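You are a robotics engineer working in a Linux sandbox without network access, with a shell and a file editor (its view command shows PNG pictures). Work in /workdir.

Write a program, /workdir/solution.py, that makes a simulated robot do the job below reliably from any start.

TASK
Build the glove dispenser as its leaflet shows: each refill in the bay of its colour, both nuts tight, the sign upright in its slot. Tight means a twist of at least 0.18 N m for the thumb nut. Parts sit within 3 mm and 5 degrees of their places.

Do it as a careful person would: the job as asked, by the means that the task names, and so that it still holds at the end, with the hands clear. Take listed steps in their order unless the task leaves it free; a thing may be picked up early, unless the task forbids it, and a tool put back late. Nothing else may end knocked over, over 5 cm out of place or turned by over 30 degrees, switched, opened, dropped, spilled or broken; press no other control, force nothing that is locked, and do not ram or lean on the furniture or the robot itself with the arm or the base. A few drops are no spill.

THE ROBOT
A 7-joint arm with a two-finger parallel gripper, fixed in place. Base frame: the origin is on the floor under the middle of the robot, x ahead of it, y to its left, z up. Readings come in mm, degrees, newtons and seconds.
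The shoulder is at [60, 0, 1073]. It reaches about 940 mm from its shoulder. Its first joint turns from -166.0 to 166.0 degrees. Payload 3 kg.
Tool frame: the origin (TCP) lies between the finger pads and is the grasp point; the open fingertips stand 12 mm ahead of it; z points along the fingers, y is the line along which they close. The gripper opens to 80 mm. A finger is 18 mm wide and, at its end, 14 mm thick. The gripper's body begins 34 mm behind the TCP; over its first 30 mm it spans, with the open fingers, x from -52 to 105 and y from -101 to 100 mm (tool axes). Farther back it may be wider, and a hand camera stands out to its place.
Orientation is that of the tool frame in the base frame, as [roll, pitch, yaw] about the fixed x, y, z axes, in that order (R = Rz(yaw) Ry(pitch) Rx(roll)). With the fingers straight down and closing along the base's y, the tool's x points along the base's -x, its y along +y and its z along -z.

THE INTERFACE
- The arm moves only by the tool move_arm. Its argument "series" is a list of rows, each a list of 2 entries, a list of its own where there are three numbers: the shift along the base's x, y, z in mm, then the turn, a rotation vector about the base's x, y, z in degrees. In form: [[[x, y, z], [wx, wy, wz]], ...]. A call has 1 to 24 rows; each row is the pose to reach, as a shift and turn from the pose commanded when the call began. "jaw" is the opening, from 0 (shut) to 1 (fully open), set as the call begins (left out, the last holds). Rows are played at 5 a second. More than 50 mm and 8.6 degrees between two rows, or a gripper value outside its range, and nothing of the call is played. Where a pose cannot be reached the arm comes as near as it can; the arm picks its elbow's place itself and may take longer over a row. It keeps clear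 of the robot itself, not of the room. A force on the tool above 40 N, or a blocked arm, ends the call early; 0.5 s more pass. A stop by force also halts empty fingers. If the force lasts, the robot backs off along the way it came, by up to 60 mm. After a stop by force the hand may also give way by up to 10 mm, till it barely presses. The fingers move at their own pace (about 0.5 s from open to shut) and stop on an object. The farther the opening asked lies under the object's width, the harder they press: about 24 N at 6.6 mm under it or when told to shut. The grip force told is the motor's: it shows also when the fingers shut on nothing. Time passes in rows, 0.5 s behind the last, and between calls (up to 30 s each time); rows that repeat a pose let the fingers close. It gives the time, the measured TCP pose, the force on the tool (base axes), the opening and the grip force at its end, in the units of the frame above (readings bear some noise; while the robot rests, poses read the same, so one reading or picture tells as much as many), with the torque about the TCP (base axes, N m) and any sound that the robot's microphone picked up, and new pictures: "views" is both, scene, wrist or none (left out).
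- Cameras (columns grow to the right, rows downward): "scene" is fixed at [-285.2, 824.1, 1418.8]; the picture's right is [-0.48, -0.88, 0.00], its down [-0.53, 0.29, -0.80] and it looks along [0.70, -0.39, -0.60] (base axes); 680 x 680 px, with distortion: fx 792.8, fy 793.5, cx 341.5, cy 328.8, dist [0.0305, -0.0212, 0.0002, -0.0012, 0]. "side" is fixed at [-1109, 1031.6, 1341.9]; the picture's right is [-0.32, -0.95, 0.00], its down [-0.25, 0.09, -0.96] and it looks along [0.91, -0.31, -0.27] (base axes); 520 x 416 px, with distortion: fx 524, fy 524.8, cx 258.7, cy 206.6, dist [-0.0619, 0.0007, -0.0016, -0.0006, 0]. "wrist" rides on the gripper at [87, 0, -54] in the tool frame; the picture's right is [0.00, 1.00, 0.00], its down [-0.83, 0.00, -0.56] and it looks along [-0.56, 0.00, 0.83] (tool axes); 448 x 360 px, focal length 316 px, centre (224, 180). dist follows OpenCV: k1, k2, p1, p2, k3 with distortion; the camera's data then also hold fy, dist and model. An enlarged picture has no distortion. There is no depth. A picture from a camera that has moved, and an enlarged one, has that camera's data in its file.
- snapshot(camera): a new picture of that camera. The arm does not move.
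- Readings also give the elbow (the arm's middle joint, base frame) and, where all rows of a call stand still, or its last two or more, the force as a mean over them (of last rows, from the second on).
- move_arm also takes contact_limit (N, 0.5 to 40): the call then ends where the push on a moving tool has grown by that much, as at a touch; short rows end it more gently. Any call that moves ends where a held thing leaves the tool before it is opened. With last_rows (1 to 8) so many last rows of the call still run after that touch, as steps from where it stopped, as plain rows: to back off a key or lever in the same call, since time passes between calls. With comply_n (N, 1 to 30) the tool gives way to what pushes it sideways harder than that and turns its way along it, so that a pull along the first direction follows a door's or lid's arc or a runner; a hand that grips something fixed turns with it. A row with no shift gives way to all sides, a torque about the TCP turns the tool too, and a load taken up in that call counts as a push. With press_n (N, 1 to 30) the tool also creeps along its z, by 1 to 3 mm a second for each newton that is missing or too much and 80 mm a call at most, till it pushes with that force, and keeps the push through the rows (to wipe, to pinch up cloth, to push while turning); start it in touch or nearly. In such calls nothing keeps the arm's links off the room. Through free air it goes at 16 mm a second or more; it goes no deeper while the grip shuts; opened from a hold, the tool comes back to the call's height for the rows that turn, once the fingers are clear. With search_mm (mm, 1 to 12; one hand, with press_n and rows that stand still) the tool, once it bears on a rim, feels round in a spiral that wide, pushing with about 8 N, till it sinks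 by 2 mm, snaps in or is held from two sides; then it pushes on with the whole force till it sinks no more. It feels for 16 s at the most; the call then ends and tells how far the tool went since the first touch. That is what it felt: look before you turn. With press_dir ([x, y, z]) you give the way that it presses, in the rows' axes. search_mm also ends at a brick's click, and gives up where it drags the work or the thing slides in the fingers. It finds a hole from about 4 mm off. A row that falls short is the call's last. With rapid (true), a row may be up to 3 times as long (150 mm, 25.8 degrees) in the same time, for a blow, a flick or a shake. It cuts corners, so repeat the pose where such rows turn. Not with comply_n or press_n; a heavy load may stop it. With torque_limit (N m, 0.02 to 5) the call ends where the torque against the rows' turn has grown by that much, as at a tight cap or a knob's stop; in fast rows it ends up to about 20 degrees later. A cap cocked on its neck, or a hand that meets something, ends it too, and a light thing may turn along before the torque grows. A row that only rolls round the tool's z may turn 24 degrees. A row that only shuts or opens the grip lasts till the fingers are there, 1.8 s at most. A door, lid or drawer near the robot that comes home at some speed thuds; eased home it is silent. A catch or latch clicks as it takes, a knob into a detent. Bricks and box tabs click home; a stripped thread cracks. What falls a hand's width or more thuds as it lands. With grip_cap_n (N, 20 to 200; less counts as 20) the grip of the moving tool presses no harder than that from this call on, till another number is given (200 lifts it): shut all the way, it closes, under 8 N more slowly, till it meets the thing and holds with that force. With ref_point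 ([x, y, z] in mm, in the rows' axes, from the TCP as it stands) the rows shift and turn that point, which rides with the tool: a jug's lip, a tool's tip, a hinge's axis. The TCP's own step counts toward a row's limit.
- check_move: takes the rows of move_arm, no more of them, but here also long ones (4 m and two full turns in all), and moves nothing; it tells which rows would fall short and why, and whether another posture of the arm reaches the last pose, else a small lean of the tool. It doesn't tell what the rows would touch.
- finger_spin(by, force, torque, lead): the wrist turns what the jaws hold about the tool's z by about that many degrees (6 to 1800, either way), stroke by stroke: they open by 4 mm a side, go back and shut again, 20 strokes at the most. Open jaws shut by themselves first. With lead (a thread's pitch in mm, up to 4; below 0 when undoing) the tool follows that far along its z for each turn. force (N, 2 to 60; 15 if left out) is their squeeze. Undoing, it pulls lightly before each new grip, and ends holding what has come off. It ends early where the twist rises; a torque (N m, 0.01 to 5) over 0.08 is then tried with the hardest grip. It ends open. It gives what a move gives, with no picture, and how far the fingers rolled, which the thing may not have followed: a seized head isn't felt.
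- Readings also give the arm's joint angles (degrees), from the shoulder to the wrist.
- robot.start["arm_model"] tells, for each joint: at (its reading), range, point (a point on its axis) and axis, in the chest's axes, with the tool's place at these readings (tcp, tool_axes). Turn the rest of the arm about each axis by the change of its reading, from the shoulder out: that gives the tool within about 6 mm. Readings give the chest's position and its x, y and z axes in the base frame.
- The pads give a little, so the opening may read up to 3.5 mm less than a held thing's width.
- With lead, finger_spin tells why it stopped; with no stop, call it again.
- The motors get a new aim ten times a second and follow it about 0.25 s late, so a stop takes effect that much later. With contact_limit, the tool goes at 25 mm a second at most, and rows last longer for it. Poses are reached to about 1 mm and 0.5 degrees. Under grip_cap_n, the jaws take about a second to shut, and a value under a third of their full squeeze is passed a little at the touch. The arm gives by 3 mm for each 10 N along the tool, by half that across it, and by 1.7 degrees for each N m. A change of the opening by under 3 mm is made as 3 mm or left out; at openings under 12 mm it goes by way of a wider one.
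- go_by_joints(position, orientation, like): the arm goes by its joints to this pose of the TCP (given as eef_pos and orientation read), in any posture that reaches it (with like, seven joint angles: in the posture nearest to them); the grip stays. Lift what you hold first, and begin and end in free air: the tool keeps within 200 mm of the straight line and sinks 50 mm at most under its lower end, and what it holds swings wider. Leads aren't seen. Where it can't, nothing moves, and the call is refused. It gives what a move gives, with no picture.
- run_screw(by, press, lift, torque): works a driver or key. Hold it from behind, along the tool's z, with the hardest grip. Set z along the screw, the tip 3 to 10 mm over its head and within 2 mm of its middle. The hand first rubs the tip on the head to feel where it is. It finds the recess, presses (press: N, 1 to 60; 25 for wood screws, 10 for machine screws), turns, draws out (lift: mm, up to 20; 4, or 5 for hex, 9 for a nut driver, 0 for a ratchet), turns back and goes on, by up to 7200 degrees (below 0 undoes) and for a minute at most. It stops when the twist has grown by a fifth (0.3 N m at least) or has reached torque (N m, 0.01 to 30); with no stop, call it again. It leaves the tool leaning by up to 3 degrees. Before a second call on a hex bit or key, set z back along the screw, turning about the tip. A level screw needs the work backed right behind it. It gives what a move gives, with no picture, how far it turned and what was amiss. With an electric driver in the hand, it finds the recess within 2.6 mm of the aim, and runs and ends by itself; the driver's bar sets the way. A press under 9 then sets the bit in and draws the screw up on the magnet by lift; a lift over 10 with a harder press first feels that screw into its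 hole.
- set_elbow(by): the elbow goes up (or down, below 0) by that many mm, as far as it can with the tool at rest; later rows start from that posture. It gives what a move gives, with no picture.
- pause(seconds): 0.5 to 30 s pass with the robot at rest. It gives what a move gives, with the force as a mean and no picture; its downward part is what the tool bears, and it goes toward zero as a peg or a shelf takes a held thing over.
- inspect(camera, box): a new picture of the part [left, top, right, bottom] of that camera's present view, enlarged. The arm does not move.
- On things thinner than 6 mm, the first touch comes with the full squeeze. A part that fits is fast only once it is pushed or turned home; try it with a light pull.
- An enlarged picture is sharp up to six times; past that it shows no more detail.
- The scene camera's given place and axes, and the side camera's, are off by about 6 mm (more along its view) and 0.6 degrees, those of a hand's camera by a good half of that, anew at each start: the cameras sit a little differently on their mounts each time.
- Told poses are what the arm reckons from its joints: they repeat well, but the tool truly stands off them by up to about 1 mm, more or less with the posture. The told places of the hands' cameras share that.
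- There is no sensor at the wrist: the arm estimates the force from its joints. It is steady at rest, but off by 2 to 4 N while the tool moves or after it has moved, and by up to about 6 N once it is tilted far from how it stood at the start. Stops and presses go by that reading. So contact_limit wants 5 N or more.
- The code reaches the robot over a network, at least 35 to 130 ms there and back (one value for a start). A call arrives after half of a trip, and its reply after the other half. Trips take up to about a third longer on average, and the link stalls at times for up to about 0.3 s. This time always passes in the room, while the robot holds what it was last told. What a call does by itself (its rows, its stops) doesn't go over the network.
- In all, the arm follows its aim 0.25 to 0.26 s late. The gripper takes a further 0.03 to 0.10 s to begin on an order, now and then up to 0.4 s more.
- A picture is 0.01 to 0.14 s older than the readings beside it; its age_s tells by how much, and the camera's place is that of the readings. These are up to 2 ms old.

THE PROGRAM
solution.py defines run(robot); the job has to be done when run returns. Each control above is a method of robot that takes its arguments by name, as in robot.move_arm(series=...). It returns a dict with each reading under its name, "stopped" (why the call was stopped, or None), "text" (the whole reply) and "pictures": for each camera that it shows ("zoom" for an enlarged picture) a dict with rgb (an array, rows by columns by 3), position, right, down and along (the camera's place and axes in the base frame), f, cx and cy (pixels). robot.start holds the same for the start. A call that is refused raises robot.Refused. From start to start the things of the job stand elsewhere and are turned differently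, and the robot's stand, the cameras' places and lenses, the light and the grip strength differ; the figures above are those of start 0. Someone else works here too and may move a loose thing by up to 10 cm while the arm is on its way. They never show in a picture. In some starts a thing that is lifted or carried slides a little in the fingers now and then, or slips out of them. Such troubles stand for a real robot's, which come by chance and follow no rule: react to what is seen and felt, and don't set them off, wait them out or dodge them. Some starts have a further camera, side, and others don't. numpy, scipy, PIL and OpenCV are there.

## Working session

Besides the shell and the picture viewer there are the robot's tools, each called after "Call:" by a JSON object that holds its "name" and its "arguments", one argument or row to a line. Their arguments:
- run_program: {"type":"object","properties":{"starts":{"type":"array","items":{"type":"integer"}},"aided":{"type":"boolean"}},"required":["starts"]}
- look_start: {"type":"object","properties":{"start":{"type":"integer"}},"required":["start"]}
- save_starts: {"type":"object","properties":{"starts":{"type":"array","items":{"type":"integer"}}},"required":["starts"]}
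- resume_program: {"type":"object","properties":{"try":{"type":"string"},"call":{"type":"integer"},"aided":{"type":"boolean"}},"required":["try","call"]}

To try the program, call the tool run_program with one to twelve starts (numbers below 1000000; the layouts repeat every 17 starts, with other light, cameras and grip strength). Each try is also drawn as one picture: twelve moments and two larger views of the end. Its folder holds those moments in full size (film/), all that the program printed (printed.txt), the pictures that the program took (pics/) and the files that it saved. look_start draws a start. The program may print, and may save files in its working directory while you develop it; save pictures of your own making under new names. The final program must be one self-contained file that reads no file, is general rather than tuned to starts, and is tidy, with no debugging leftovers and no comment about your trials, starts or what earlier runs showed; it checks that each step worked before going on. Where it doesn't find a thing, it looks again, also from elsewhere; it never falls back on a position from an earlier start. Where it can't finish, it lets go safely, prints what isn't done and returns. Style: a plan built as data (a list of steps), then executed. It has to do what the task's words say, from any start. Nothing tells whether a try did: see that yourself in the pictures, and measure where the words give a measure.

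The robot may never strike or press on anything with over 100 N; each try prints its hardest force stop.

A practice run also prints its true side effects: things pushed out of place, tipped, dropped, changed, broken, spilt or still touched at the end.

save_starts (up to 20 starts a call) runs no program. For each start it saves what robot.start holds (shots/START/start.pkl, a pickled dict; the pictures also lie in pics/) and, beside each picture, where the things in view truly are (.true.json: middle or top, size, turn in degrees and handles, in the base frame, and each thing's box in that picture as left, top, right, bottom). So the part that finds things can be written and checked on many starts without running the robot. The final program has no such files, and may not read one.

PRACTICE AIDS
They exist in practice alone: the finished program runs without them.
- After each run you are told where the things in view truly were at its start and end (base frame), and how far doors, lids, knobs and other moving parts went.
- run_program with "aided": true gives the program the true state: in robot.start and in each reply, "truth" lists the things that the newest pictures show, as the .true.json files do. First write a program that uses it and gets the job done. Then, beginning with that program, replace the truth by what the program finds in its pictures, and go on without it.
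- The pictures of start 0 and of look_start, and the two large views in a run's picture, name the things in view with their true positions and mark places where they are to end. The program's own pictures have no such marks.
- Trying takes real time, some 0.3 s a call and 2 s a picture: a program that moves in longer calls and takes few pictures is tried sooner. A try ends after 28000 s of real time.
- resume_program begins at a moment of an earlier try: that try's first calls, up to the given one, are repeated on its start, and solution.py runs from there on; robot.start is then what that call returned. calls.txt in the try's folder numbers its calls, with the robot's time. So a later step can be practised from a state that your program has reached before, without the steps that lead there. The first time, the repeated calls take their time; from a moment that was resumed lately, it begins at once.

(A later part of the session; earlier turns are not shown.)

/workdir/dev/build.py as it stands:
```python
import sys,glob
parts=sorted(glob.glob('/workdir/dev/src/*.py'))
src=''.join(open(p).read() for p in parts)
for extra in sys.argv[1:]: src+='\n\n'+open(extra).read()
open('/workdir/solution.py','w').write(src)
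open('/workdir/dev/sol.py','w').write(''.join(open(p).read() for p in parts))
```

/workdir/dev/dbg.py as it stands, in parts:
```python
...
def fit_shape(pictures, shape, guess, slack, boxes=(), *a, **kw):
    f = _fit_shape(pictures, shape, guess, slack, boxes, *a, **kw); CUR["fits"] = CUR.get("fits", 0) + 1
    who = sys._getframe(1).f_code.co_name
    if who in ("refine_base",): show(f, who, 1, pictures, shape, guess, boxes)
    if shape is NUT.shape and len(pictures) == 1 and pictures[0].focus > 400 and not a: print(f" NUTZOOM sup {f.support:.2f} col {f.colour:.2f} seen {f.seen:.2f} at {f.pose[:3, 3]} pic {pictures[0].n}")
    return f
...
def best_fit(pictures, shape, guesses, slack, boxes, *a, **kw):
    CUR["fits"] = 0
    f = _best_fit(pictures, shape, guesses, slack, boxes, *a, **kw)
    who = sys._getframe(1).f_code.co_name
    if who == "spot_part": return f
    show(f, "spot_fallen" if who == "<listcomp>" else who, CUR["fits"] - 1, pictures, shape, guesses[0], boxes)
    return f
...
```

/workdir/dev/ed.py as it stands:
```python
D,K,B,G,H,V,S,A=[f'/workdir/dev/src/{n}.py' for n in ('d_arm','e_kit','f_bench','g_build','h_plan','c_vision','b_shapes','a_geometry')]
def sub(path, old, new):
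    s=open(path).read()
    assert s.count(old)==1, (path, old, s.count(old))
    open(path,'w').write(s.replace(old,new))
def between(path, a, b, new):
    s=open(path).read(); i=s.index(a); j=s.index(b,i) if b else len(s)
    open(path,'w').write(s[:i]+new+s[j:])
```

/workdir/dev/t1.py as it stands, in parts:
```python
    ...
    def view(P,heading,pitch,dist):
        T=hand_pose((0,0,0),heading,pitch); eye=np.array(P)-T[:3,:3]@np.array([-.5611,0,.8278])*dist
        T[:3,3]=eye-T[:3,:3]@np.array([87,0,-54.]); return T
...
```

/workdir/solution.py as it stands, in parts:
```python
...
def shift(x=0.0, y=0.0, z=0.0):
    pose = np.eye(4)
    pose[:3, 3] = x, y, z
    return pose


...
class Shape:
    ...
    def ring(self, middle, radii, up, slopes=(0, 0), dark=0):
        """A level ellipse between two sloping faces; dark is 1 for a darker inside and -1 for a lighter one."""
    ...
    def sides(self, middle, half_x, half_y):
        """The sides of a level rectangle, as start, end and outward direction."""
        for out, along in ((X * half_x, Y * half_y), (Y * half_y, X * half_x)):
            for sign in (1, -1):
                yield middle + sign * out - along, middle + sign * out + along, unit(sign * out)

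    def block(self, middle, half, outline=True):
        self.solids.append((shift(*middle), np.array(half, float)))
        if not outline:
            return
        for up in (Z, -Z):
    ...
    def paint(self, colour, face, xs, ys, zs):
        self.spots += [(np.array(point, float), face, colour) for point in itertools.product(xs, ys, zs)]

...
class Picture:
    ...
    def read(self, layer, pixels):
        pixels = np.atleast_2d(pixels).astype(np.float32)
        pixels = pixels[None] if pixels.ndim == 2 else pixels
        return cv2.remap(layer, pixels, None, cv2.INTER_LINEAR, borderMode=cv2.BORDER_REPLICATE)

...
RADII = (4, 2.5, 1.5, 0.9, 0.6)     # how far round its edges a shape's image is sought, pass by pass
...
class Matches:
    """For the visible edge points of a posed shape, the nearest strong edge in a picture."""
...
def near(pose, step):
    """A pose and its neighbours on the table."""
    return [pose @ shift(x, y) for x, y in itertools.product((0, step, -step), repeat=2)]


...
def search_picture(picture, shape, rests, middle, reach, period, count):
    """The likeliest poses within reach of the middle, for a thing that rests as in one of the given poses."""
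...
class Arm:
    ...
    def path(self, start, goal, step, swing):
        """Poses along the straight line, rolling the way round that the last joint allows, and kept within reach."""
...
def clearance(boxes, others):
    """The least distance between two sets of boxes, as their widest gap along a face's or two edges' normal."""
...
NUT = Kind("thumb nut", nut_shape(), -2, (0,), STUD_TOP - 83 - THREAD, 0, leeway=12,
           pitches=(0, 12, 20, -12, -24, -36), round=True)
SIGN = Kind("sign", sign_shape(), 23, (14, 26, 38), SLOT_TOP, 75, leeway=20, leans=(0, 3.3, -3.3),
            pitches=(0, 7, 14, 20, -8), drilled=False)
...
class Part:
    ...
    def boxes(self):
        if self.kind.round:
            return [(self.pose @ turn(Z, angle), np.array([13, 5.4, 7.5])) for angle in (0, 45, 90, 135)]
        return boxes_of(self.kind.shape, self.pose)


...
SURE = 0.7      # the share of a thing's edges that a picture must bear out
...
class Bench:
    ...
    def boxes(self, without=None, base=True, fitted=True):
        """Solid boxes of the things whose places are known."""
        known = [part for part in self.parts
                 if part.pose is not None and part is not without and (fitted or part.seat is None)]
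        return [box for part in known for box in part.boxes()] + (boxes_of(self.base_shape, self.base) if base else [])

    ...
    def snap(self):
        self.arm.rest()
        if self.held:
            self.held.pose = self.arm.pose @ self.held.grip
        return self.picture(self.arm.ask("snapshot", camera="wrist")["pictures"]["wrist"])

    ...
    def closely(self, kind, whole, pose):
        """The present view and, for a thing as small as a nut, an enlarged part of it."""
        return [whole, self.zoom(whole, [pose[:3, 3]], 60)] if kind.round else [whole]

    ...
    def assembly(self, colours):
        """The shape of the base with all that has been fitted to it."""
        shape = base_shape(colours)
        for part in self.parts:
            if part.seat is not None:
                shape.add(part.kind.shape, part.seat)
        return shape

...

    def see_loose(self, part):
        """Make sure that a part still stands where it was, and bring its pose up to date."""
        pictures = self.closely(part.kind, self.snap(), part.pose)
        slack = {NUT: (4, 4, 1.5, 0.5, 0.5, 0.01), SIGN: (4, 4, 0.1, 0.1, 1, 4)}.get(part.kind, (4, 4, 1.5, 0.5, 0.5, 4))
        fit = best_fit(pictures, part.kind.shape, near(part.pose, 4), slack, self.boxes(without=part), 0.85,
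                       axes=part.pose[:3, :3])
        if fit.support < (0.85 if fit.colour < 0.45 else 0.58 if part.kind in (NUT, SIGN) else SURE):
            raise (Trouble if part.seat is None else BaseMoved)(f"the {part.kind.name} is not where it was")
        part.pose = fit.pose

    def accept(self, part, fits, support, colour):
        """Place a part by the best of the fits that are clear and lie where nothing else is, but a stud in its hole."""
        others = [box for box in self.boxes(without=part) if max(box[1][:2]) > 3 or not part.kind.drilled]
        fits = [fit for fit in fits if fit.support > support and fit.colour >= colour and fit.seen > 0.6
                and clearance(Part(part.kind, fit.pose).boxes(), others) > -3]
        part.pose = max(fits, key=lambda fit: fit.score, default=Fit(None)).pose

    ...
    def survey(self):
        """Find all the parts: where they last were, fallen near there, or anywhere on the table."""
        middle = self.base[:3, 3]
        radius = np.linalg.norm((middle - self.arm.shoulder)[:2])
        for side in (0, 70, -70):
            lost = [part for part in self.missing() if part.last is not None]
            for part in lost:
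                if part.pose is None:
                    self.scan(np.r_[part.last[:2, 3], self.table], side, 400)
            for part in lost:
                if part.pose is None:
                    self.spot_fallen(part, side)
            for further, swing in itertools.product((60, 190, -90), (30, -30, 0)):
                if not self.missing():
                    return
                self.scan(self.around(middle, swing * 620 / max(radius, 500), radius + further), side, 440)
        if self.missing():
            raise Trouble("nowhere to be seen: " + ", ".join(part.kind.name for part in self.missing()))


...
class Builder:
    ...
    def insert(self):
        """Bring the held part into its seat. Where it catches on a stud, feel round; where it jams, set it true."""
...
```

```bash
cd /workdir; grep -E "^> (drag|stand_up|fit|set_down|take)|PULL|TURN|FALLEN|^!|press_n|built|Could" runs/050_start148/printed.txt | cut -c1-220
```

```text
> fit left cheek
 FALLEN (array([398.15, 737.36, 729.41]), array([-1., -0.,  0.]))
> drag cheek
 PULL [-60.   0.   0.]
  #45 t306 move_a 20 [[-60.0, 0.0, 0.0], [0.0, 0.0, 0.0]] {'press_n': 10, 'press_dir': [0, 0, -1]} -> [344.1, 738.1, 752.4] F[8.2, 0.3, 12.7] g0.0/25.9 q[51, 70, 30, 66, -61, 44, -107] 
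 FALLEN None
 FALLEN (array([340.89, 736.61, 729.77]), array([1.  , 0.  , 0.03]))
> drag cheek
 PULL None
> stand_up cheek
 TURN none
> take cheek
> fit right cheek
> drag cheek
 PULL None
> stand_up cheek
 TURN cost 29.92 gap 80.0 at [ 8. -0.  0.] tool z [ 0.01  0.02 -1.  ] x [ 0.94 -0.34  0.  ] then z [-0.  0. -1.] rest [ 17.24 690.7  732.43] up [1. 0. 0.]
> take cheek
> set_down
 FALLEN (array([ 17.59, 690.26, 733.31]), array([ 1.  , -0.  ,  0.01]))
> stand_up cheek
 TURN cost 13.88 gap 80.0 at [12. 25.  0.] tool z [ 0.51  0.49 -0.7 ] x [0.5  0.49 0.71] then z [-0.49  0.51 -0.71] rest [ 72.51 633.76 783.43] up [0. 1. 0.]
> take cheek
> set_down
 FALLEN (array([ 71.69, 636.14, 784.22]), array([-0.  ,  1.  ,  0.01]))
> stand_up cheek
 TURN cost 0.98 gap 28.0 at [-0.   0.  28.5] tool z [ 0.62  0.6  -0.51] x [0.37 0.35 0.86] then z [ 0.36  0.35 -0.87] rest [ 72.51 633.76 759.93] up [0. 0. 1.]
> take cheek
> set_down
> take cheek
The dispenser is built.
```

```bash
cd /workdir; python - <<'E'
import cv2,glob,numpy as np
rows=[]
for s in (139,144,149,150,145):
    f=sorted((f for f in glob.glob(f'runs/048_start{s}/pics/*.png') if 'wrist' in f),key=lambda f:int(f.split('/')[-1].split('_')[0]))[-4:]
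    ims=[(255*(cv2.imread(x)/255.)**.75).astype(np.uint8) for x in (f[0],f[1],f[3])]
    rows.append(np.vstack([cv2.resize(i,None,fx=.72,fy=.72,interpolation=cv2.INTER_AREA) for i in ims]))
cv2.imwrite('v/a.png',np.hstack(rows))
E
```

```text
(no output)
```

View /workdir/v/a.png

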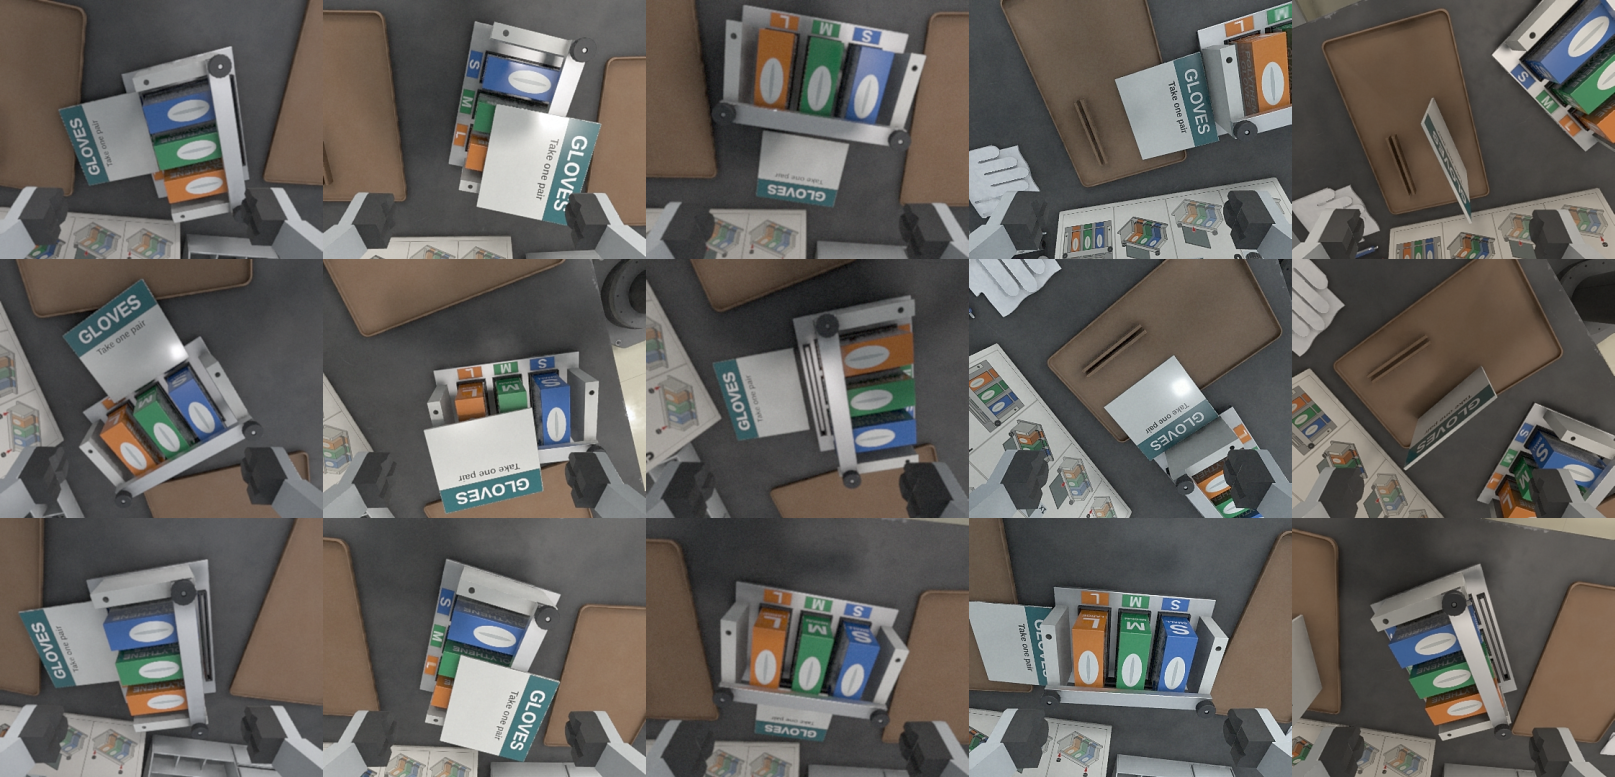

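```bash
cd /workdir; python dev/build.py; awk 'length>120{print FILENAME":"FNR": "length": "$0}' dev/src/*.py; python -m pyflakes solution.py 2>&1 | head; python dev/names.py | head -20
```

```text
dev/src/b_shapes.py:135: 121:         shape.paint(colour, sign * Z, (-half[0] / 2, half[0] / 2), np.linspace(-0.8, 0.8, 7) * hole_y, (sign * half[2],))
dev/src/b_shapes.py:136: 122:         shape.paint(colour, sign * X, (sign * half[0],), np.linspace(-0.8, 0.8, 4) * half[1], (-half[2] / 2, half[2] / 2))
dev/src/c_vision.py:172: 122:         matches = [m for m in (Matches(p, shape, pose, boxes, radius, np.linalg.inv(prior)) for p in pictures) if m.count]
dev/src/d_arm.py:111: 121:         """Close in on the goal's orientation, then on the place of the given point, as well as the arm resolves them."""
dev/src/f_bench.py:130: 121:         fits = [(fit_shape([picture], self.assembly(colours), pose, (20, 20, 30, 2, 2, 10), boxes, (6, *RADII)), colours)
dev/src/f_bench.py:275: 121:         slack = {NUT: (4, 4, 1.5, 0.5, 0.5, 0.01), SIGN: (4, 4, 0.1, 0.1, 1, 4)}.get(part.kind, (4, 4, 1.5, 0.5, 0.5, 4))
dev/src/f_bench.py:313: 122:         guesses = [guess for guess in search_picture(picture, kind.shape, rests, target, 150, 1 if kind.round else 360, 3)
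dev/src/f_bench.py:323: 122:         self.accept(part, [best_fit(pictures, kind.shape, [shift(*sight * far) @ fit.pose for far in (0, 7, -7, 14, -14)],
dev/src/f_bench.py:333: 121:         """Look again, from another side: a drawing may pass for a nut, and the sign's ends may have been out of view."""
python3.13: No module named pyflakes
unused placed pose
unused ring up
unused paint colour
unused paint face
unused edges_from number
unused finger_boxes gap
unused near pose
unused layer inside
unused search_terms total
unused slide up
unused attitudes rolls
unused turning_holds depths
unused turning_holds half
unused turning_holds roll
unused turning_holds heading
unused turning_holds pitch
unused snags slope
unused boxes without
unused boxes fitted
unused look_at distance
```

```bash
cd /workdir; python - <<'E'
import sys; sys.path.insert(0,'dev')
from ed import *
sub(S,'''    for sign in (1, -1):
        for y in (hole_y, -hole_y):
            shape.ring(np.array([0, y, sign * half[2]]), 3.8, sign * Z, dark=1)
        shape.paint(colour, sign * Z, (-half[0] / 2, half[0] / 2), np.linspace(-0.8, 0.8, 7) * hole_y, (sign * half[2],))
        shape.paint(colour, sign * X, (sign * half[0],), np.linspace(-0.8, 0.8, 4) * half[1], (-half[2] / 2, half[2] / 2))
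        shape.paint(colour, sign * Y, (0,), (sign * half[1],), (-half[2] / 2, 0, half[2] / 2))
''','''    x, y, z = half
    for sign in (1, -1):
        for along in (hole_y, -hole_y):
            shape.ring(np.array([0, along, sign * z]), 3.8, sign * Z, dark=1)
        shape.paint(colour, sign * Z, (-x / 2, x / 2), np.linspace(-0.8, 0.8, 7) * hole_y, (sign * z,))
        shape.paint(colour, sign * X, (sign * x,), np.linspace(-0.8, 0.8, 4) * y, (-z / 2, z / 2))
        shape.paint(colour, sign * Y, (0,), (sign * y,), (-z / 2, 0, z / 2))
''')
sub(V,'''        matches = [m for m in (Matches(p, shape, pose, boxes, radius, np.linalg.inv(prior)) for p in pictures) if m.count]
''','''        matches = [Matches(picture, shape, pose, boxes, radius, np.linalg.inv(prior)) for picture in pictures]
        matches = [m for m in matches if m.count]
''')
sub(D,'''"""Close in on the goal's orientation, then on the place of the given point, as well as the arm resolves them."""''','''"""Close in on the goal's orientation, then on the place of the given point, as finely as the arm can."""''')
sub(B,'''        fits = [(fit_shape([picture], self.assembly(colours), pose, (20, 20, 30, 2, 2, 10), boxes, (6, *RADII)), colours)
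''','''        slack = (20, 20, 30, 2, 2, 10)
        fits = [(fit_shape([picture], self.assembly(colours), pose, slack, boxes, (6, *RADII)), colours)
''')
between(B,'''    def see_loose(self, part):''','''    def accept(''','''    def see_loose(self, part):
        """Make sure that a part still stands where it was, and bring its pose up to date."""
        kind = part.kind
        pictures = self.closely(kind, self.snap(), part.pose)
        slack = {NUT: (4, 4, 1.5, 0.5, 0.5, 0.01), SIGN: (4, 4, 0.1, 0.1, 1, 4)}.get(kind, (4, 4, 1.5, 0.5, 0.5, 4))
        fit = best_fit(pictures, kind.shape, near(part.pose, 4), slack, self.boxes(without=part), 0.85,
                       axes=part.pose[:3, :3])
        needed = 0.58 if kind in (NUT, SIGN) else SURE
        if fit.colour < 0.45:       # from close by, the surroundings can throw the camera's colours off
            needed = 0.85
        if fit.support < needed:
            raise (Trouble if part.seat is None else BaseMoved)(f"the {kind.name} is not where it was")
        part.pose = fit.pose

''')
sub(B,'''        guesses = [guess for guess in search_picture(picture, kind.shape, rests, target, 150, 1 if kind.round else 360, 3)
                   if clearance([(guess, kind.shape.half)], others) > -8]
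''','''        guesses = search_picture(picture, kind.shape, rests, target, 150, 1 if kind.round else 360, 3)
        guesses = [guess for guess in guesses if clearance([(guess, kind.shape.half)], others) > -8]
''')
sub(B,'''        self.accept(part, [best_fit(pictures, kind.shape, [shift(*sight * far) @ fit.pose for far in (0, 7, -7, 14, -14)],
                                    slack, boxes, 0.85) for fit in fits], 0.66, 0.55)
''','''        depths = [shift(*sight * far) for far in (0, 7, -7, 14, -14)]
        fits = [best_fit(pictures, kind.shape, [step @ fit.pose for step in depths], slack, boxes, 0.85) for fit in fits]
        self.accept(part, fits, 0.66, 0.55)
''')
sub(B,'''        fits = [best_fit(pictures, kind.shape, [step @ fit.pose for step in depths], slack, boxes, 0.85) for fit in fits]
''','''        fits = [best_fit(pictures, kind.shape, [far @ fit.pose for far in depths], slack, boxes, 0.85) for fit in fits]
''')
sub(B,'''"""Look again, from another side: a drawing may pass for a nut, and the sign's ends may have been out of view."""''','''"""Look again from another side: a drawing may pass for a nut, and the sign's ends may have been hidden."""''')
sub(B,'''"nowhere to be seen: " + ''','''"not found in a position to be taken: " + ''')
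E
awk 'length>120{print FILENAME":"FNR": "length": "$0}' dev/src/*.py; python dev/build.py dev/dbg.py; python -c "import ast;ast.parse(open('/workdir/solution.py').read())"; cp -r dev/src dev/src_051; grep -c "" solution.py
```

```text
dev/src/f_bench.py:378: 121:             raise Trouble("not found in a position to be taken: " + ", ".join(part.kind.name for part in self.missing()))
2150
```

Call:
{"name": "run_program", "arguments": {
  "starts": [143,151,152,153,154,155,156,157,158,159,160,161]
}}

```text
start 143: the program ran to its end; ended at 1052 s after 728 calls; force stops 0; side effects: none; picture: runs/051_start143/film.png
truly, at the start (base frame, mm): dispenser base middle [522.0, 491.0, 774.0], turned 40.0 degrees; side cheek middle [239.0, 629.0, 760.0], turned -44.0 degrees; side cheek middle [297.0, 573.0, 760.0], turned -44.0 degrees; blue glove refill middle [329.0, 759.0, 760.0], turned -44.0 degrees; green glove refill middle [376.0, 713.0, 760.0], turned -44.0 degrees; orange glove refill middle [424.0, 667.0, 760.0], turned -44.0 degrees; keeper bar middle [658.0, 315.0, 729.0], turned 59.0 degrees; gloves sign middle [771.0, 322.0, 791.0], turned 59.0 degrees; thumb nut middle [701.0, 218.0, 731.0], turned -31.0 degrees; thumb nut middle [670.0, 167.0, 731.0], turned -31.0 degrees
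truly, at the end (base frame, mm): dispenser base middle [521.0, 491.0, 774.0], turned 40.0 degrees; side cheek middle [438.0, 421.0, 768.0], turned 40.0 degrees; side cheek middle [605.0, 562.0, 768.0], turned 40.0 degrees; blue glove refill middle [476.0, 453.0, 768.0], turned 40.0 degrees; green glove refill middle [521.0, 491.0, 768.0], turned 40.0 degrees; orange glove refill middle [567.0, 530.0, 768.0], turned 40.0 degrees; keeper bar middle [493.0, 525.0, 810.0], turned 40.0 degrees; gloves sign middle [473.0, 549.0, 799.0], turned 40.0 degrees; thumb nut middle [575.0, 596.0, 822.0], turned -170.0 degrees; thumb nut middle [409.0, 455.0, 822.0], turned -144.0 degrees
truly, parts that move: upper organiser drawer slides from 0 (shut) to 145 (open) mm: 0 at the start, 0 to 0 on the way, 0 at the end; lower organiser drawer slides from 0 (shut) to 145 (open) mm: 0 at the start, 0 to 0 on the way, 0 at the end

start 151: the program ran to its end; ended at 1031 s after 668 calls; force stops 0; side effects: none; picture: runs/051_start151/film.png
truly, at the start (base frame, mm): dispenser base middle [498.0, 463.0, 774.0], turned 24.0 degrees; side cheek middle [198.0, 562.0, 760.0], turned -44.0 degrees; side cheek middle [255.0, 507.0, 760.0], turned -44.0 degrees; blue glove refill middle [288.0, 693.0, 760.0], turned -44.0 degrees; green glove refill middle [335.0, 647.0, 760.0], turned -44.0 degrees; orange glove refill middle [383.0, 601.0, 760.0], turned -44.0 degrees; keeper bar middle [604.0, 257.0, 729.0], turned 55.0 degrees; gloves sign middle [718.0, 258.0, 791.0], turned 55.0 degrees; thumb nut middle [642.0, 158.0, 731.0], turned -35.0 degrees; thumb nut middle [608.0, 109.0, 731.0], turned -35.0 degrees; refill tray middle [281.0, 591.0,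 725.0], turned -44.0 degrees
truly, at the end (base frame, mm): dispenser base middle [498.0, 462.0, 774.0], turned 24.0 degrees; side cheek middle [400.0, 417.0, 768.0], turned 24.0 degrees; side cheek middle [599.0, 506.0, 768.0], turned 24.0 degrees; blue glove refill middle [444.0, 438.0, 768.0], turned 24.0 degrees; green glove refill middle [499.0, 463.0, 768.0], turned 24.0 degrees; orange glove refill middle [553.0, 486.0, 768.0], turned 24.0 degrees; keeper bar middle [481.0, 503.0, 810.0], turned -156.0 degrees; gloves sign middle [468.0, 530.0, 799.0], turned 24.0 degrees; thumb nut middle [580.0, 547.0, 822.0], turned -68.0 degrees; thumb nut middle [381.0, 458.0, 822.0], turned 172.0 degrees; refill tray middle [281.0, 591.0, 725.0], turned -44.0 degrees
truly, parts that move: upper organiser drawer slides from 0 (shut) to 145 (open) mm: 0 at the start, 0 to 0 on the way, 0 at the end; lower organiser drawer slides from 0 (shut) to 145 (open) mm: 0 at the start, 0 to 0 on the way, 0 at the end

start 152: the program ran to its end; ended at 1155 s after 702 calls; force stops 1, the hardest at 40 N; side effects: none; picture: runs/051_start152/film.png
truly, at the start (base frame, mm): dispenser base middle [553.0, 375.0, 774.0], turned -48.0 degrees; side cheek middle [330.0, 586.0, 760.0], turned -47.0 degrees; side cheek middle [384.0, 527.0, 760.0], turned -47.0 degrees; blue glove refill middle [427.0, 711.0, 760.0], turned -47.0 degrees; green glove refill middle [471.0, 662.0, 760.0], turned -47.0 degrees; orange glove refill middle [516.0, 614.0, 760.0], turned -47.0 degrees; keeper bar middle [775.0, 248.0, 729.0], turned 27.0 degrees; gloves sign middle [875.0, 194.0, 791.0], turned 27.0 degrees; thumb nut middle [762.0, 143.0, 731.0], turned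 -63.0 degrees; thumb nut middle [708.0, 115.0, 731.0], turned -63.0 degrees; refill tray middle [414.0, 610.0, 725.0], turned -47.0 degrees
truly, at the end (base frame, mm): dispenser base middle [553.0, 375.0, 774.0], turned -48.0 degrees; side cheek middle [626.0, 294.0, 768.0], turned 133.0 degrees; side cheek middle [480.0, 456.0, 768.0], turned 133.0 degrees; blue glove refill middle [513.0, 419.0, 768.0], turned -48.0 degrees; green glove refill middle [554.0, 375.0, 768.0], turned -48.0 degrees; orange glove refill middle [593.0, 331.0, 768.0], turned -47.0 degrees; keeper bar middle [586.0, 405.0, 810.0], turned 132.0 degrees; gloves sign middle [608.0, 426.0, 799.0], turned 133.0 degrees; thumb nut middle [659.0, 324.0, 822.0], turned -104.0 degrees; thumb nut middle [512.0, 485.0, 822.0], turned -165.0 degrees; refill tray middle [414.0, 610.0, 725.0], turned -47.0 degrees
truly, parts that move: upper organiser drawer slides from 0 (shut) to 145 (open) mm: 0 at the start, 0 to 0 on the way, 0 at the end; lower organiser drawer slides from 0 (shut) to 145 (open) mm: 0 at the start, 0 to 0 on the way, 0 at the end

start 153: the program ran to its end; ended at 1074 s after 713 calls; force stops 0; side effects: none; picture: runs/051_start153/film.png
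truly, at the start (base frame, mm): dispenser base middle [435.0, 480.0, 774.0], turned -47.0 degrees; side cheek middle [195.0, 643.0, 760.0], turned -41.0 degrees; side cheek middle [255.0, 591.0, 760.0], turned -41.0 degrees; blue glove refill middle [277.0, 778.0, 760.0], turned -41.0 degrees; green glove refill middle [327.0, 735.0, 760.0], turned -41.0 degrees; orange glove refill middle [377.0, 692.0, 760.0], turned -41.0 degrees; keeper bar middle [622.0, 352.0, 729.0], turned 37.0 degrees; gloves sign middle [730.0, 316.0, 791.0], turned 37.0 degrees; thumb nut middle [626.0, 245.0, 731.0], turned -53.0 degrees; thumb nut middle [578.0, 209.0, 731.0], turned -53.0 degrees; dispenser fittings tray middle [651.0, 313.0, 729.0], turned -53.0 degrees
truly, at the end (base frame, mm): dispenser base middle [435.0, 479.0, 774.0], turned -48.0 degrees; side cheek middle [362.0, 560.0, 768.0], turned 132.0 degrees; side cheek middle [509.0, 398.0, 768.0], turned 133.0 degrees; blue glove refill middle [395.0, 524.0, 768.0], turned -48.0 degrees; green glove refill middle [435.0, 479.0, 768.0], turned -48.0 degrees; orange glove refill middle [475.0, 435.0, 768.0], turned -48.0 degrees; keeper bar middle [468.0, 509.0, 810.0], turned 132.0 degrees; gloves sign middle [491.0, 529.0, 800.0], turned 132.0 degrees; thumb nut middle [541.0, 428.0, 822.0], turned -103.0 degrees; thumb nut middle [394.0, 589.0, 822.0], turned 82.0 degrees; dispenser fittings tray middle [651.0, 313.0, 729.0], turned -53.0 degrees
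truly, parts that move: upper organiser drawer slides from 0 (shut) to 145 (open) mm: 0 at the start, 0 to 0 on the way, 0 at the end; lower organiser drawer slides from 0 (shut) to 145 (open) mm: 0 at the start, 0 to 0 on the way, 0 at the end

start 154: the program ran to its end; ended at 1089 s after 715 calls; force stops 0; side effects: none; picture: runs/051_start154/film.png
truly, at the start (base frame, mm): dispenser base middle [266.0, 627.0, 774.0], turned 45.0 degrees; side cheek middle [-45.0, 710.0, 760.0], turned -47.0 degrees; side cheek middle [9.0, 651.0, 760.0], turned -47.0 degrees; blue glove refill middle [52.0, 834.0, 760.0], turned -47.0 degrees; green glove refill middle [97.0, 786.0, 760.0], turned -47.0 degrees; orange glove refill middle [141.0, 737.0, 760.0], turned -47.0 degrees; keeper bar middle [423.0, 500.0, 729.0], turned 39.0 degrees; gloves sign middle [532.0, 469.0, 791.0], turned 39.0 degrees; thumb nut middle [432.0, 394.0, 731.0], turned -51.0 degrees; thumb nut middle [386.0, 356.0, 731.0], turned -51.0 degrees; refill tray middle [39.0, 733.0, 725.0], turned -47.0 degrees
truly, at the end (base frame, mm): dispenser base middle [267.0, 626.0, 774.0], turned 45.0 degrees; side cheek middle [190.0, 550.0, 768.0], turned 45.0 degrees; side cheek middle [344.0, 703.0, 768.0], turned 45.0 degrees; blue glove refill middle [225.0, 584.0, 768.0], turned 45.0 degrees; green glove refill middle [267.0, 627.0, 768.0], turned 45.0 degrees; orange glove refill middle [309.0, 669.0, 768.0], turned 45.0 degrees; keeper bar middle [236.0, 658.0, 810.0], turned -135.0 degrees; gloves sign middle [214.0, 679.0, 799.0], turned 45.0 degrees; thumb nut middle [313.0, 735.0, 822.0], turned 86.0 degrees; thumb nut middle [158.0, 580.0, 822.0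], turned 148.0 degrees; refill tray middle [39.0, 733.0, 725.0], turned -47.0 degrees
truly, parts that move: upper organiser drawer slides from 0 (shut) to 145 (open) mm: 0 at the start, 0 to 0 on the way, 0 at the end; lower organiser drawer slides from 0 (shut) to 145 (open) mm: 0 at the start, 0 to 0 on the way, 0 at the end

start 155: the program ran to its end; ended at 1058 s after 718 calls; force stops 0; side effects: none; picture: runs/051_start155/film.png
truly, at the start (base frame, mm): dispenser base middle [423.0, 446.0, 774.0], turned -46.0 degrees; side cheek middle [206.0, 652.0, 760.0], turned -46.0 degrees; side cheek middle [262.0, 594.0, 760.0], turned -46.0 degrees; blue glove refill middle [300.0, 779.0, 760.0], turned -46.0 degrees; green glove refill middle [346.0, 732.0, 760.0], turned -46.0 degrees; orange glove refill middle [392.0, 684.0, 760.0], turned -46.0 degrees; keeper bar middle [624.0, 339.0, 729.0], turned 54.0 degrees; gloves sign middle [737.0, 337.0, 791.0], turned 54.0 degrees; thumb nut middle [660.0, 239.0, 731.0], turned -36.0 degrees; thumb nut middle [625.0, 190.0, 731.0], turned -36.0 degrees; refill tray middle [290.0, 677.0, 725.0], turned -46.0 degrees; dispenser fittings tray middle [663.0, 311.0, 729.0], turned -36.0 degrees
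truly, at the end (base frame, mm): dispenser base middle [423.0, 446.0, 774.0], turned -46.0 degrees; side cheek middle [347.0, 524.0, 768.0], turned 134.0 degrees; side cheek middle [499.0, 368.0, 768.0], turned 135.0 degrees; blue glove refill middle [381.0, 489.0, 768.0], turned -45.0 degrees; green glove refill middle [423.0, 446.0, 768.0], turned -45.0 degrees; orange glove refill middle [465.0, 403.0, 768.0], turned -46.0 degrees; keeper bar middle [454.0, 477.0, 810.0], turned 135.0 degrees; gloves sign middle [477.0, 497.0, 800.0], turned 135.0 degrees; thumb nut middle [531.0, 399.0, 822.0], turned -88.0 degrees; thumb nut middle [378.0, 554.0, 822.0], turned -129.0 degrees; refill tray middle [290.0, 677.0, 725.0], turned -46.0 degrees; dispenser fittings tray middle [663.0, 311.0, 729.0], turned -36.0 degrees
truly, parts that move: upper organiser drawer slides from 0 (shut) to 145 (open) mm: 0 at the start, 0 to 0 on the way, 0 at the end; lower organiser drawer slides from 0 (shut) to 145 (open) mm: 0 at the start, 0 to 0 on the way, 0 at the end

start 156: the program ran to its end; ended at 1086 s after 753 calls; force stops 0; side effects: none; picture: runs/051_start156/film.png
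truly, at the start (base frame, mm): dispenser base middle [435.0, 538.0, 774.0], turned 65.0 degrees; side cheek middle [122.0, 624.0, 760.0], turned -43.0 degrees; side cheek middle [181.0, 569.0, 760.0], turned -43.0 degrees; blue glove refill middle [211.0, 755.0, 760.0], turned -43.0 degrees; green glove refill middle [259.0, 709.0, 760.0], turned -43.0 degrees; orange glove refill middle [307.0, 664.0, 760.0], turned -43.0 degrees; keeper bar middle [599.0, 355.0, 729.0], turned 39.0 degrees; gloves sign middle [708.0, 324.0, 791.0], turned 39.0 degrees; thumb nut middle [609.0, 249.0, 731.0], turned -51.0 degrees; thumb nut middle [562.0, 211.0, 731.0], turned -51.0 degrees; dispenser fittings tray middle [630.0, 318.0, 729.0], turned -51.0 degrees
truly, at the end (base frame, mm): dispenser base middle [434.0, 536.0, 774.0], turned 65.0 degrees; side cheek middle [389.0, 436.0, 768.0], turned -115.0 degrees; side cheek middle [480.0, 635.0, 768.0], turned -115.0 degrees; blue glove refill middle [410.0, 481.0, 768.0], turned 65.0 degrees; green glove refill middle [435.0, 536.0, 768.0], turned 65.0 degrees; orange glove refill middle [460.0, 590.0, 768.0], turned 65.0 degrees; keeper bar middle [394.0, 554.0, 810.0], turned 65.0 degrees; gloves sign middle [366.0, 567.0, 799.0], turned 65.0 degrees; thumb nut middle [440.0, 653.0, 822.0], turned -79.0 degrees; thumb nut middle [348.0, 455.0, 822.0], turned -89.0 degrees; dispenser fittings tray middle [630.0, 318.0, 729.0], turned -51.0 degrees
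truly, parts that move: upper organiser drawer slides from 0 (shut) to 145 (open) mm: 0 at the start, 0 to 0 on the way, 0 at the end; lower organiser drawer slides from 0 (shut) to 145 (open) mm: 0 at the start, 0 to 0 on the way, 0 at the end

start 157: the program ran to its end; ended at 1150 s after 767 calls; force stops 0; side effects: none; picture: runs/051_start157/film.png
truly, at the start (base frame, mm): dispenser base middle [468.0, 520.0, 774.0], turned -138.0 degrees; side cheek middle [150.0, 600.0, 760.0], turned -51.0 degrees; side cheek middle [200.0, 538.0, 760.0], turned -51.0 degrees; blue glove refill middle [256.0, 718.0, 760.0], turned -51.0 degrees; green glove refill middle [297.0, 666.0, 760.0], turned -51.0 degrees; orange glove refill middle [339.0, 614.0, 760.0], turned -51.0 degrees; keeper bar middle [611.0, 338.0, 729.0], turned 35.0 degrees; gloves sign middle [718.0, 300.0, 791.0], turned 35.0 degrees; thumb nut middle [613.0, 232.0, 731.0], turned -55.0 degrees; thumb nut middle [564.0, 197.0, 731.0], turned -55.0 degrees; refill tray middle [236.0, 617.0, 725.0], turned -51.0 degrees; dispenser fittings tray middle [639.0, 299.0, 729.0], turned -55.0 degrees
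truly, at the end (base frame, mm): dispenser base middle [469.0, 518.0, 774.0], turned -138.0 degrees; side cheek middle [550.0, 592.0, 768.0], turned 42.0 degrees; side cheek middle [388.0, 445.0, 768.0], turned 43.0 degrees; blue glove refill middle [514.0, 559.0, 768.0], turned 42.0 degrees; green glove refill middle [469.0, 519.0, 768.0], turned 42.0 degrees; orange glove refill middle [425.0, 478.0, 768.0], turned 42.0 degrees; keeper bar middle [498.0, 486.0, 810.0], turned 42.0 degrees; gloves sign middle [519.0, 463.0, 799.0], turned 42.0 degrees; thumb nut middle [417.0, 413.0, 822.0], turned 72.0 degrees; thumb nut middle [579.0, 559.0, 822.0], turned -42.0 degrees; refill tray middle [236.0, 617.0, 725.0], turned -51.0 degrees; dispenser fittings tray middle [639.0, 299.0, 729.0], turned -55.0 degrees
truly, parts that move: upper organiser drawer slides from 0 (shut) to 145 (open) mm: 0 at the start, 0 to 0 on the way, 0 at the end; lower organiser drawer slides from 0 (shut) to 145 (open) mm: 0 at the start, 0 to 0 on the way, 0 at the end

start 158: the program ran to its end; ended at 1078 s after 691 calls; force stops 0; side effects: none; picture: runs/051_start158/film.png
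truly, at the start (base frame, mm): dispenser base middle [494.0, 514.0, 774.0], turned -124.0 degrees; side cheek middle [167.0, 625.0, 760.0], turned -46.0 degrees; side cheek middle [223.0, 567.0, 760.0], turned -46.0 degrees; blue glove refill middle [261.0, 752.0, 760.0], turned -46.0 degrees; green glove refill middle [307.0, 704.0, 760.0], turned -46.0 degrees; orange glove refill middle [353.0, 657.0, 760.0], turned -46.0 degrees; keeper bar middle [658.0, 348.0, 729.0], turned 39.0 degrees; gloves sign middle [767.0, 317.0, 791.0], turned 39.0 degrees; thumb nut middle [667.0, 242.0, 731.0], turned -51.0 degrees; thumb nut middle [620.0, 204.0, 731.0], turned -51.0 degrees; dispenser fittings tray middle [688.0, 311.0, 729.0], turned -51.0 degrees
truly, at the end (base frame, mm): dispenser base middle [497.0, 514.0, 774.0], turned -124.0 degrees; side cheek middle [436.0, 425.0, 768.0], turned 56.0 degrees; side cheek middle [558.0, 605.0, 768.0], turned 56.0 degrees; blue glove refill middle [531.0, 564.0, 768.0], turned 56.0 degrees; green glove refill middle [498.0, 515.0, 768.0], turned 56.0 degrees; orange glove refill middle [464.0, 465.0, 768.0], turned 56.0 degrees; keeper bar middle [533.0, 490.0, 810.0], turned 56.0 degrees; gloves sign middle [559.0, 472.0, 799.0], turned 56.0 degrees; thumb nut middle [473.0, 399.0, 822.0], turned 88.0 degrees; thumb nut middle [595.0, 580.0, 822.0], turned 100.0 degrees; dispenser fittings tray middle [688.0, 311.0, 729.0], turned -51.0 degrees
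truly, parts that move: upper organiser drawer slides from 0 (shut) to 145 (open) mm: 0 at the start, 0 to 0 on the way, 0 at the end; lower organiser drawer slides from 0 (shut) to 145 (open) mm: 0 at the start, 0 to 0 on the way, 0 at the end

start 159: the program ran to its end; ended at 1091 s after 717 calls; force stops 0; side effects: none; picture: runs/051_start159/film.png
truly, at the start (base frame, mm): dispenser base middle [469.0, 513.0, 774.0], turned -49.0 degrees; side cheek middle [178.0, 633.0, 760.0], turned -43.0 degrees; side cheek middle [236.0, 579.0, 760.0], turned -43.0 degrees; blue glove refill middle [265.0, 765.0, 760.0], turned -43.0 degrees; green glove refill middle [313.0, 720.0, 760.0], turned -43.0 degrees; orange glove refill middle [362.0, 675.0, 760.0], turned -43.0 degrees; keeper bar middle [635.0, 339.0, 729.0], turned 42.0 degrees; gloves sign middle [746.0, 313.0, 791.0], turned 42.0 degrees; thumb nut middle [649.0, 234.0, 731.0], turned -48.0 degrees; thumb nut middle [604.0, 194.0, 731.0], turned -48.0 degrees
truly, at the end (base frame, mm): dispenser base middle [469.0, 512.0, 774.0], turned -49.0 degrees; side cheek middle [397.0, 595.0, 768.0], turned 132.0 degrees; side cheek middle [542.0, 431.0, 768.0], turned -49.0 degrees; blue glove refill middle [429.0, 558.0, 768.0], turned -48.0 degrees; green glove refill middle [469.0, 513.0, 768.0], turned 131.0 degrees; orange glove refill middle [508.0, 467.0, 768.0], turned -49.0 degrees; keeper bar middle [502.0, 542.0, 810.0], turned 131.0 degrees; gloves sign middle [525.0, 562.0, 799.0], turned 131.0 degrees; thumb nut middle [574.0, 460.0, 822.0], turned 179.0 degrees; thumb nut middle [430.0, 623.0, 822.0], turned 79.0 degrees
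truly, parts that move: upper organiser drawer slides from 0 (shut) to 145 (open) mm: 0 at the start, 0 to 0 on the way, 0 at the end; lower organiser drawer slides from 0 (shut) to 145 (open) mm: 0 at the start, 0 to 0 on the way, 0 at the end

start 160: the program ran to its end; ended at 1045 s after 657 calls; force stops 0; side effects: none; picture: runs/051_start160/film.png
truly, at the start (base frame, mm): dispenser base middle [522.0, 491.0, 774.0], turned 40.0 degrees; side cheek middle [239.0, 629.0, 760.0], turned -44.0 degrees; side cheek middle [297.0, 573.0, 760.0], turned -44.0 degrees; blue glove refill middle [329.0, 759.0, 760.0], turned -44.0 degrees; green glove refill middle [376.0, 713.0, 760.0], turned -44.0 degrees; orange glove refill middle [424.0, 667.0, 760.0], turned -44.0 degrees; keeper bar middle [658.0, 315.0, 729.0], turned 59.0 degrees; gloves sign middle [771.0, 322.0, 791.0], turned 59.0 degrees; thumb nut middle [701.0, 218.0, 731.0], turned -31.0 degrees; thumb nut middle [670.0, 166.0, 731.0], turned -31.0 degrees; refill tray middle [322.0, 657.0, 725.0], turned -44.0 degrees
truly, at the end (base frame, mm): dispenser base middle [522.0, 491.0, 774.0], turned 40.0 degrees; side cheek middle [439.0, 421.0, 768.0], turned 40.0 degrees; side cheek middle [606.0, 561.0, 768.0], turned 40.0 degrees; blue glove refill middle [477.0, 453.0, 768.0], turned 40.0 degrees; green glove refill middle [523.0, 491.0, 768.0], turned 40.0 degrees; orange glove refill middle [568.0, 530.0, 768.0], turned 40.0 degrees; keeper bar middle [493.0, 525.0, 810.0], turned 40.0 degrees; gloves sign middle [474.0, 548.0, 799.0], turned 40.0 degrees; thumb nut middle [577.0, 595.0, 822.0], turned 176.0 degrees; thumb nut middle [410.0, 455.0, 822.0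], turned 167.0 degrees; refill tray middle [322.0, 657.0, 725.0], turned -44.0 degrees
truly, parts that move: upper organiser drawer slides from 0 (shut) to 145 (open) mm: 0 at the start, 0 to 0 on the way, 0 at the end; lower organiser drawer slides from 0 (shut) to 145 (open) mm: 0 at the start, 0 to 0 on the way, 0 at the end

start 161: the program ran to its end; ended at 1144 s after 779 calls; force stops 0; side effects: none; picture: runs/051_start161/film.png
truly, at the start (base frame, mm): dispenser base middle [476.0, 437.0, 774.0], turned 29.0 degrees; side cheek middle [282.0, 650.0, 760.0], turned -47.0 degrees; side cheek middle [337.0, 591.0, 760.0], turned -47.0 degrees; blue glove refill middle [378.0, 775.0, 760.0], turned -47.0 degrees; green glove refill middle [423.0, 727.0, 760.0], turned -47.0 degrees; orange glove refill middle [469.0, 679.0, 760.0], turned -47.0 degrees; keeper bar middle [652.0, 264.0, 729.0], turned 41.0 degrees; gloves sign middle [762.0, 237.0, 791.0], turned 41.0 degrees; thumb nut middle [665.0, 158.0, 731.0], turned -49.0 degrees; thumb nut middle [620.0, 118.0, 731.0], turned -49.0 degrees
truly, at the end (base frame, mm): dispenser base middle [475.0, 436.0, 774.0], turned 29.0 degrees; side cheek middle [381.0, 383.0, 768.0], turned 29.0 degrees; side cheek middle [571.0, 489.0, 768.0], turned 29.0 degrees; blue glove refill middle [424.0, 407.0, 768.0], turned 29.0 degrees; green glove refill middle [476.0, 436.0, 768.0], turned 29.0 degrees; orange glove refill middle [528.0, 465.0, 768.0], turned 29.0 degrees; keeper bar middle [455.0, 475.0, 810.0], turned 29.0 degrees; gloves sign middle [439.0, 501.0, 799.0], turned 29.0 degrees; thumb nut middle [549.0, 528.0, 822.0], turned -98.0 degrees; thumb nut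 middle [359.0, 422.0, 822.0], turned 164.0 degrees
truly, parts that move: upper organiser drawer slides from 0 (shut) to 145 (open) mm: 0 at the start, 0 to 0 on the way, 0 at the end; lower organiser drawer slides from 0 (shut) to 145 (open) mm: 0 at the start, 0 to 0 on the way, 0 at the end
```

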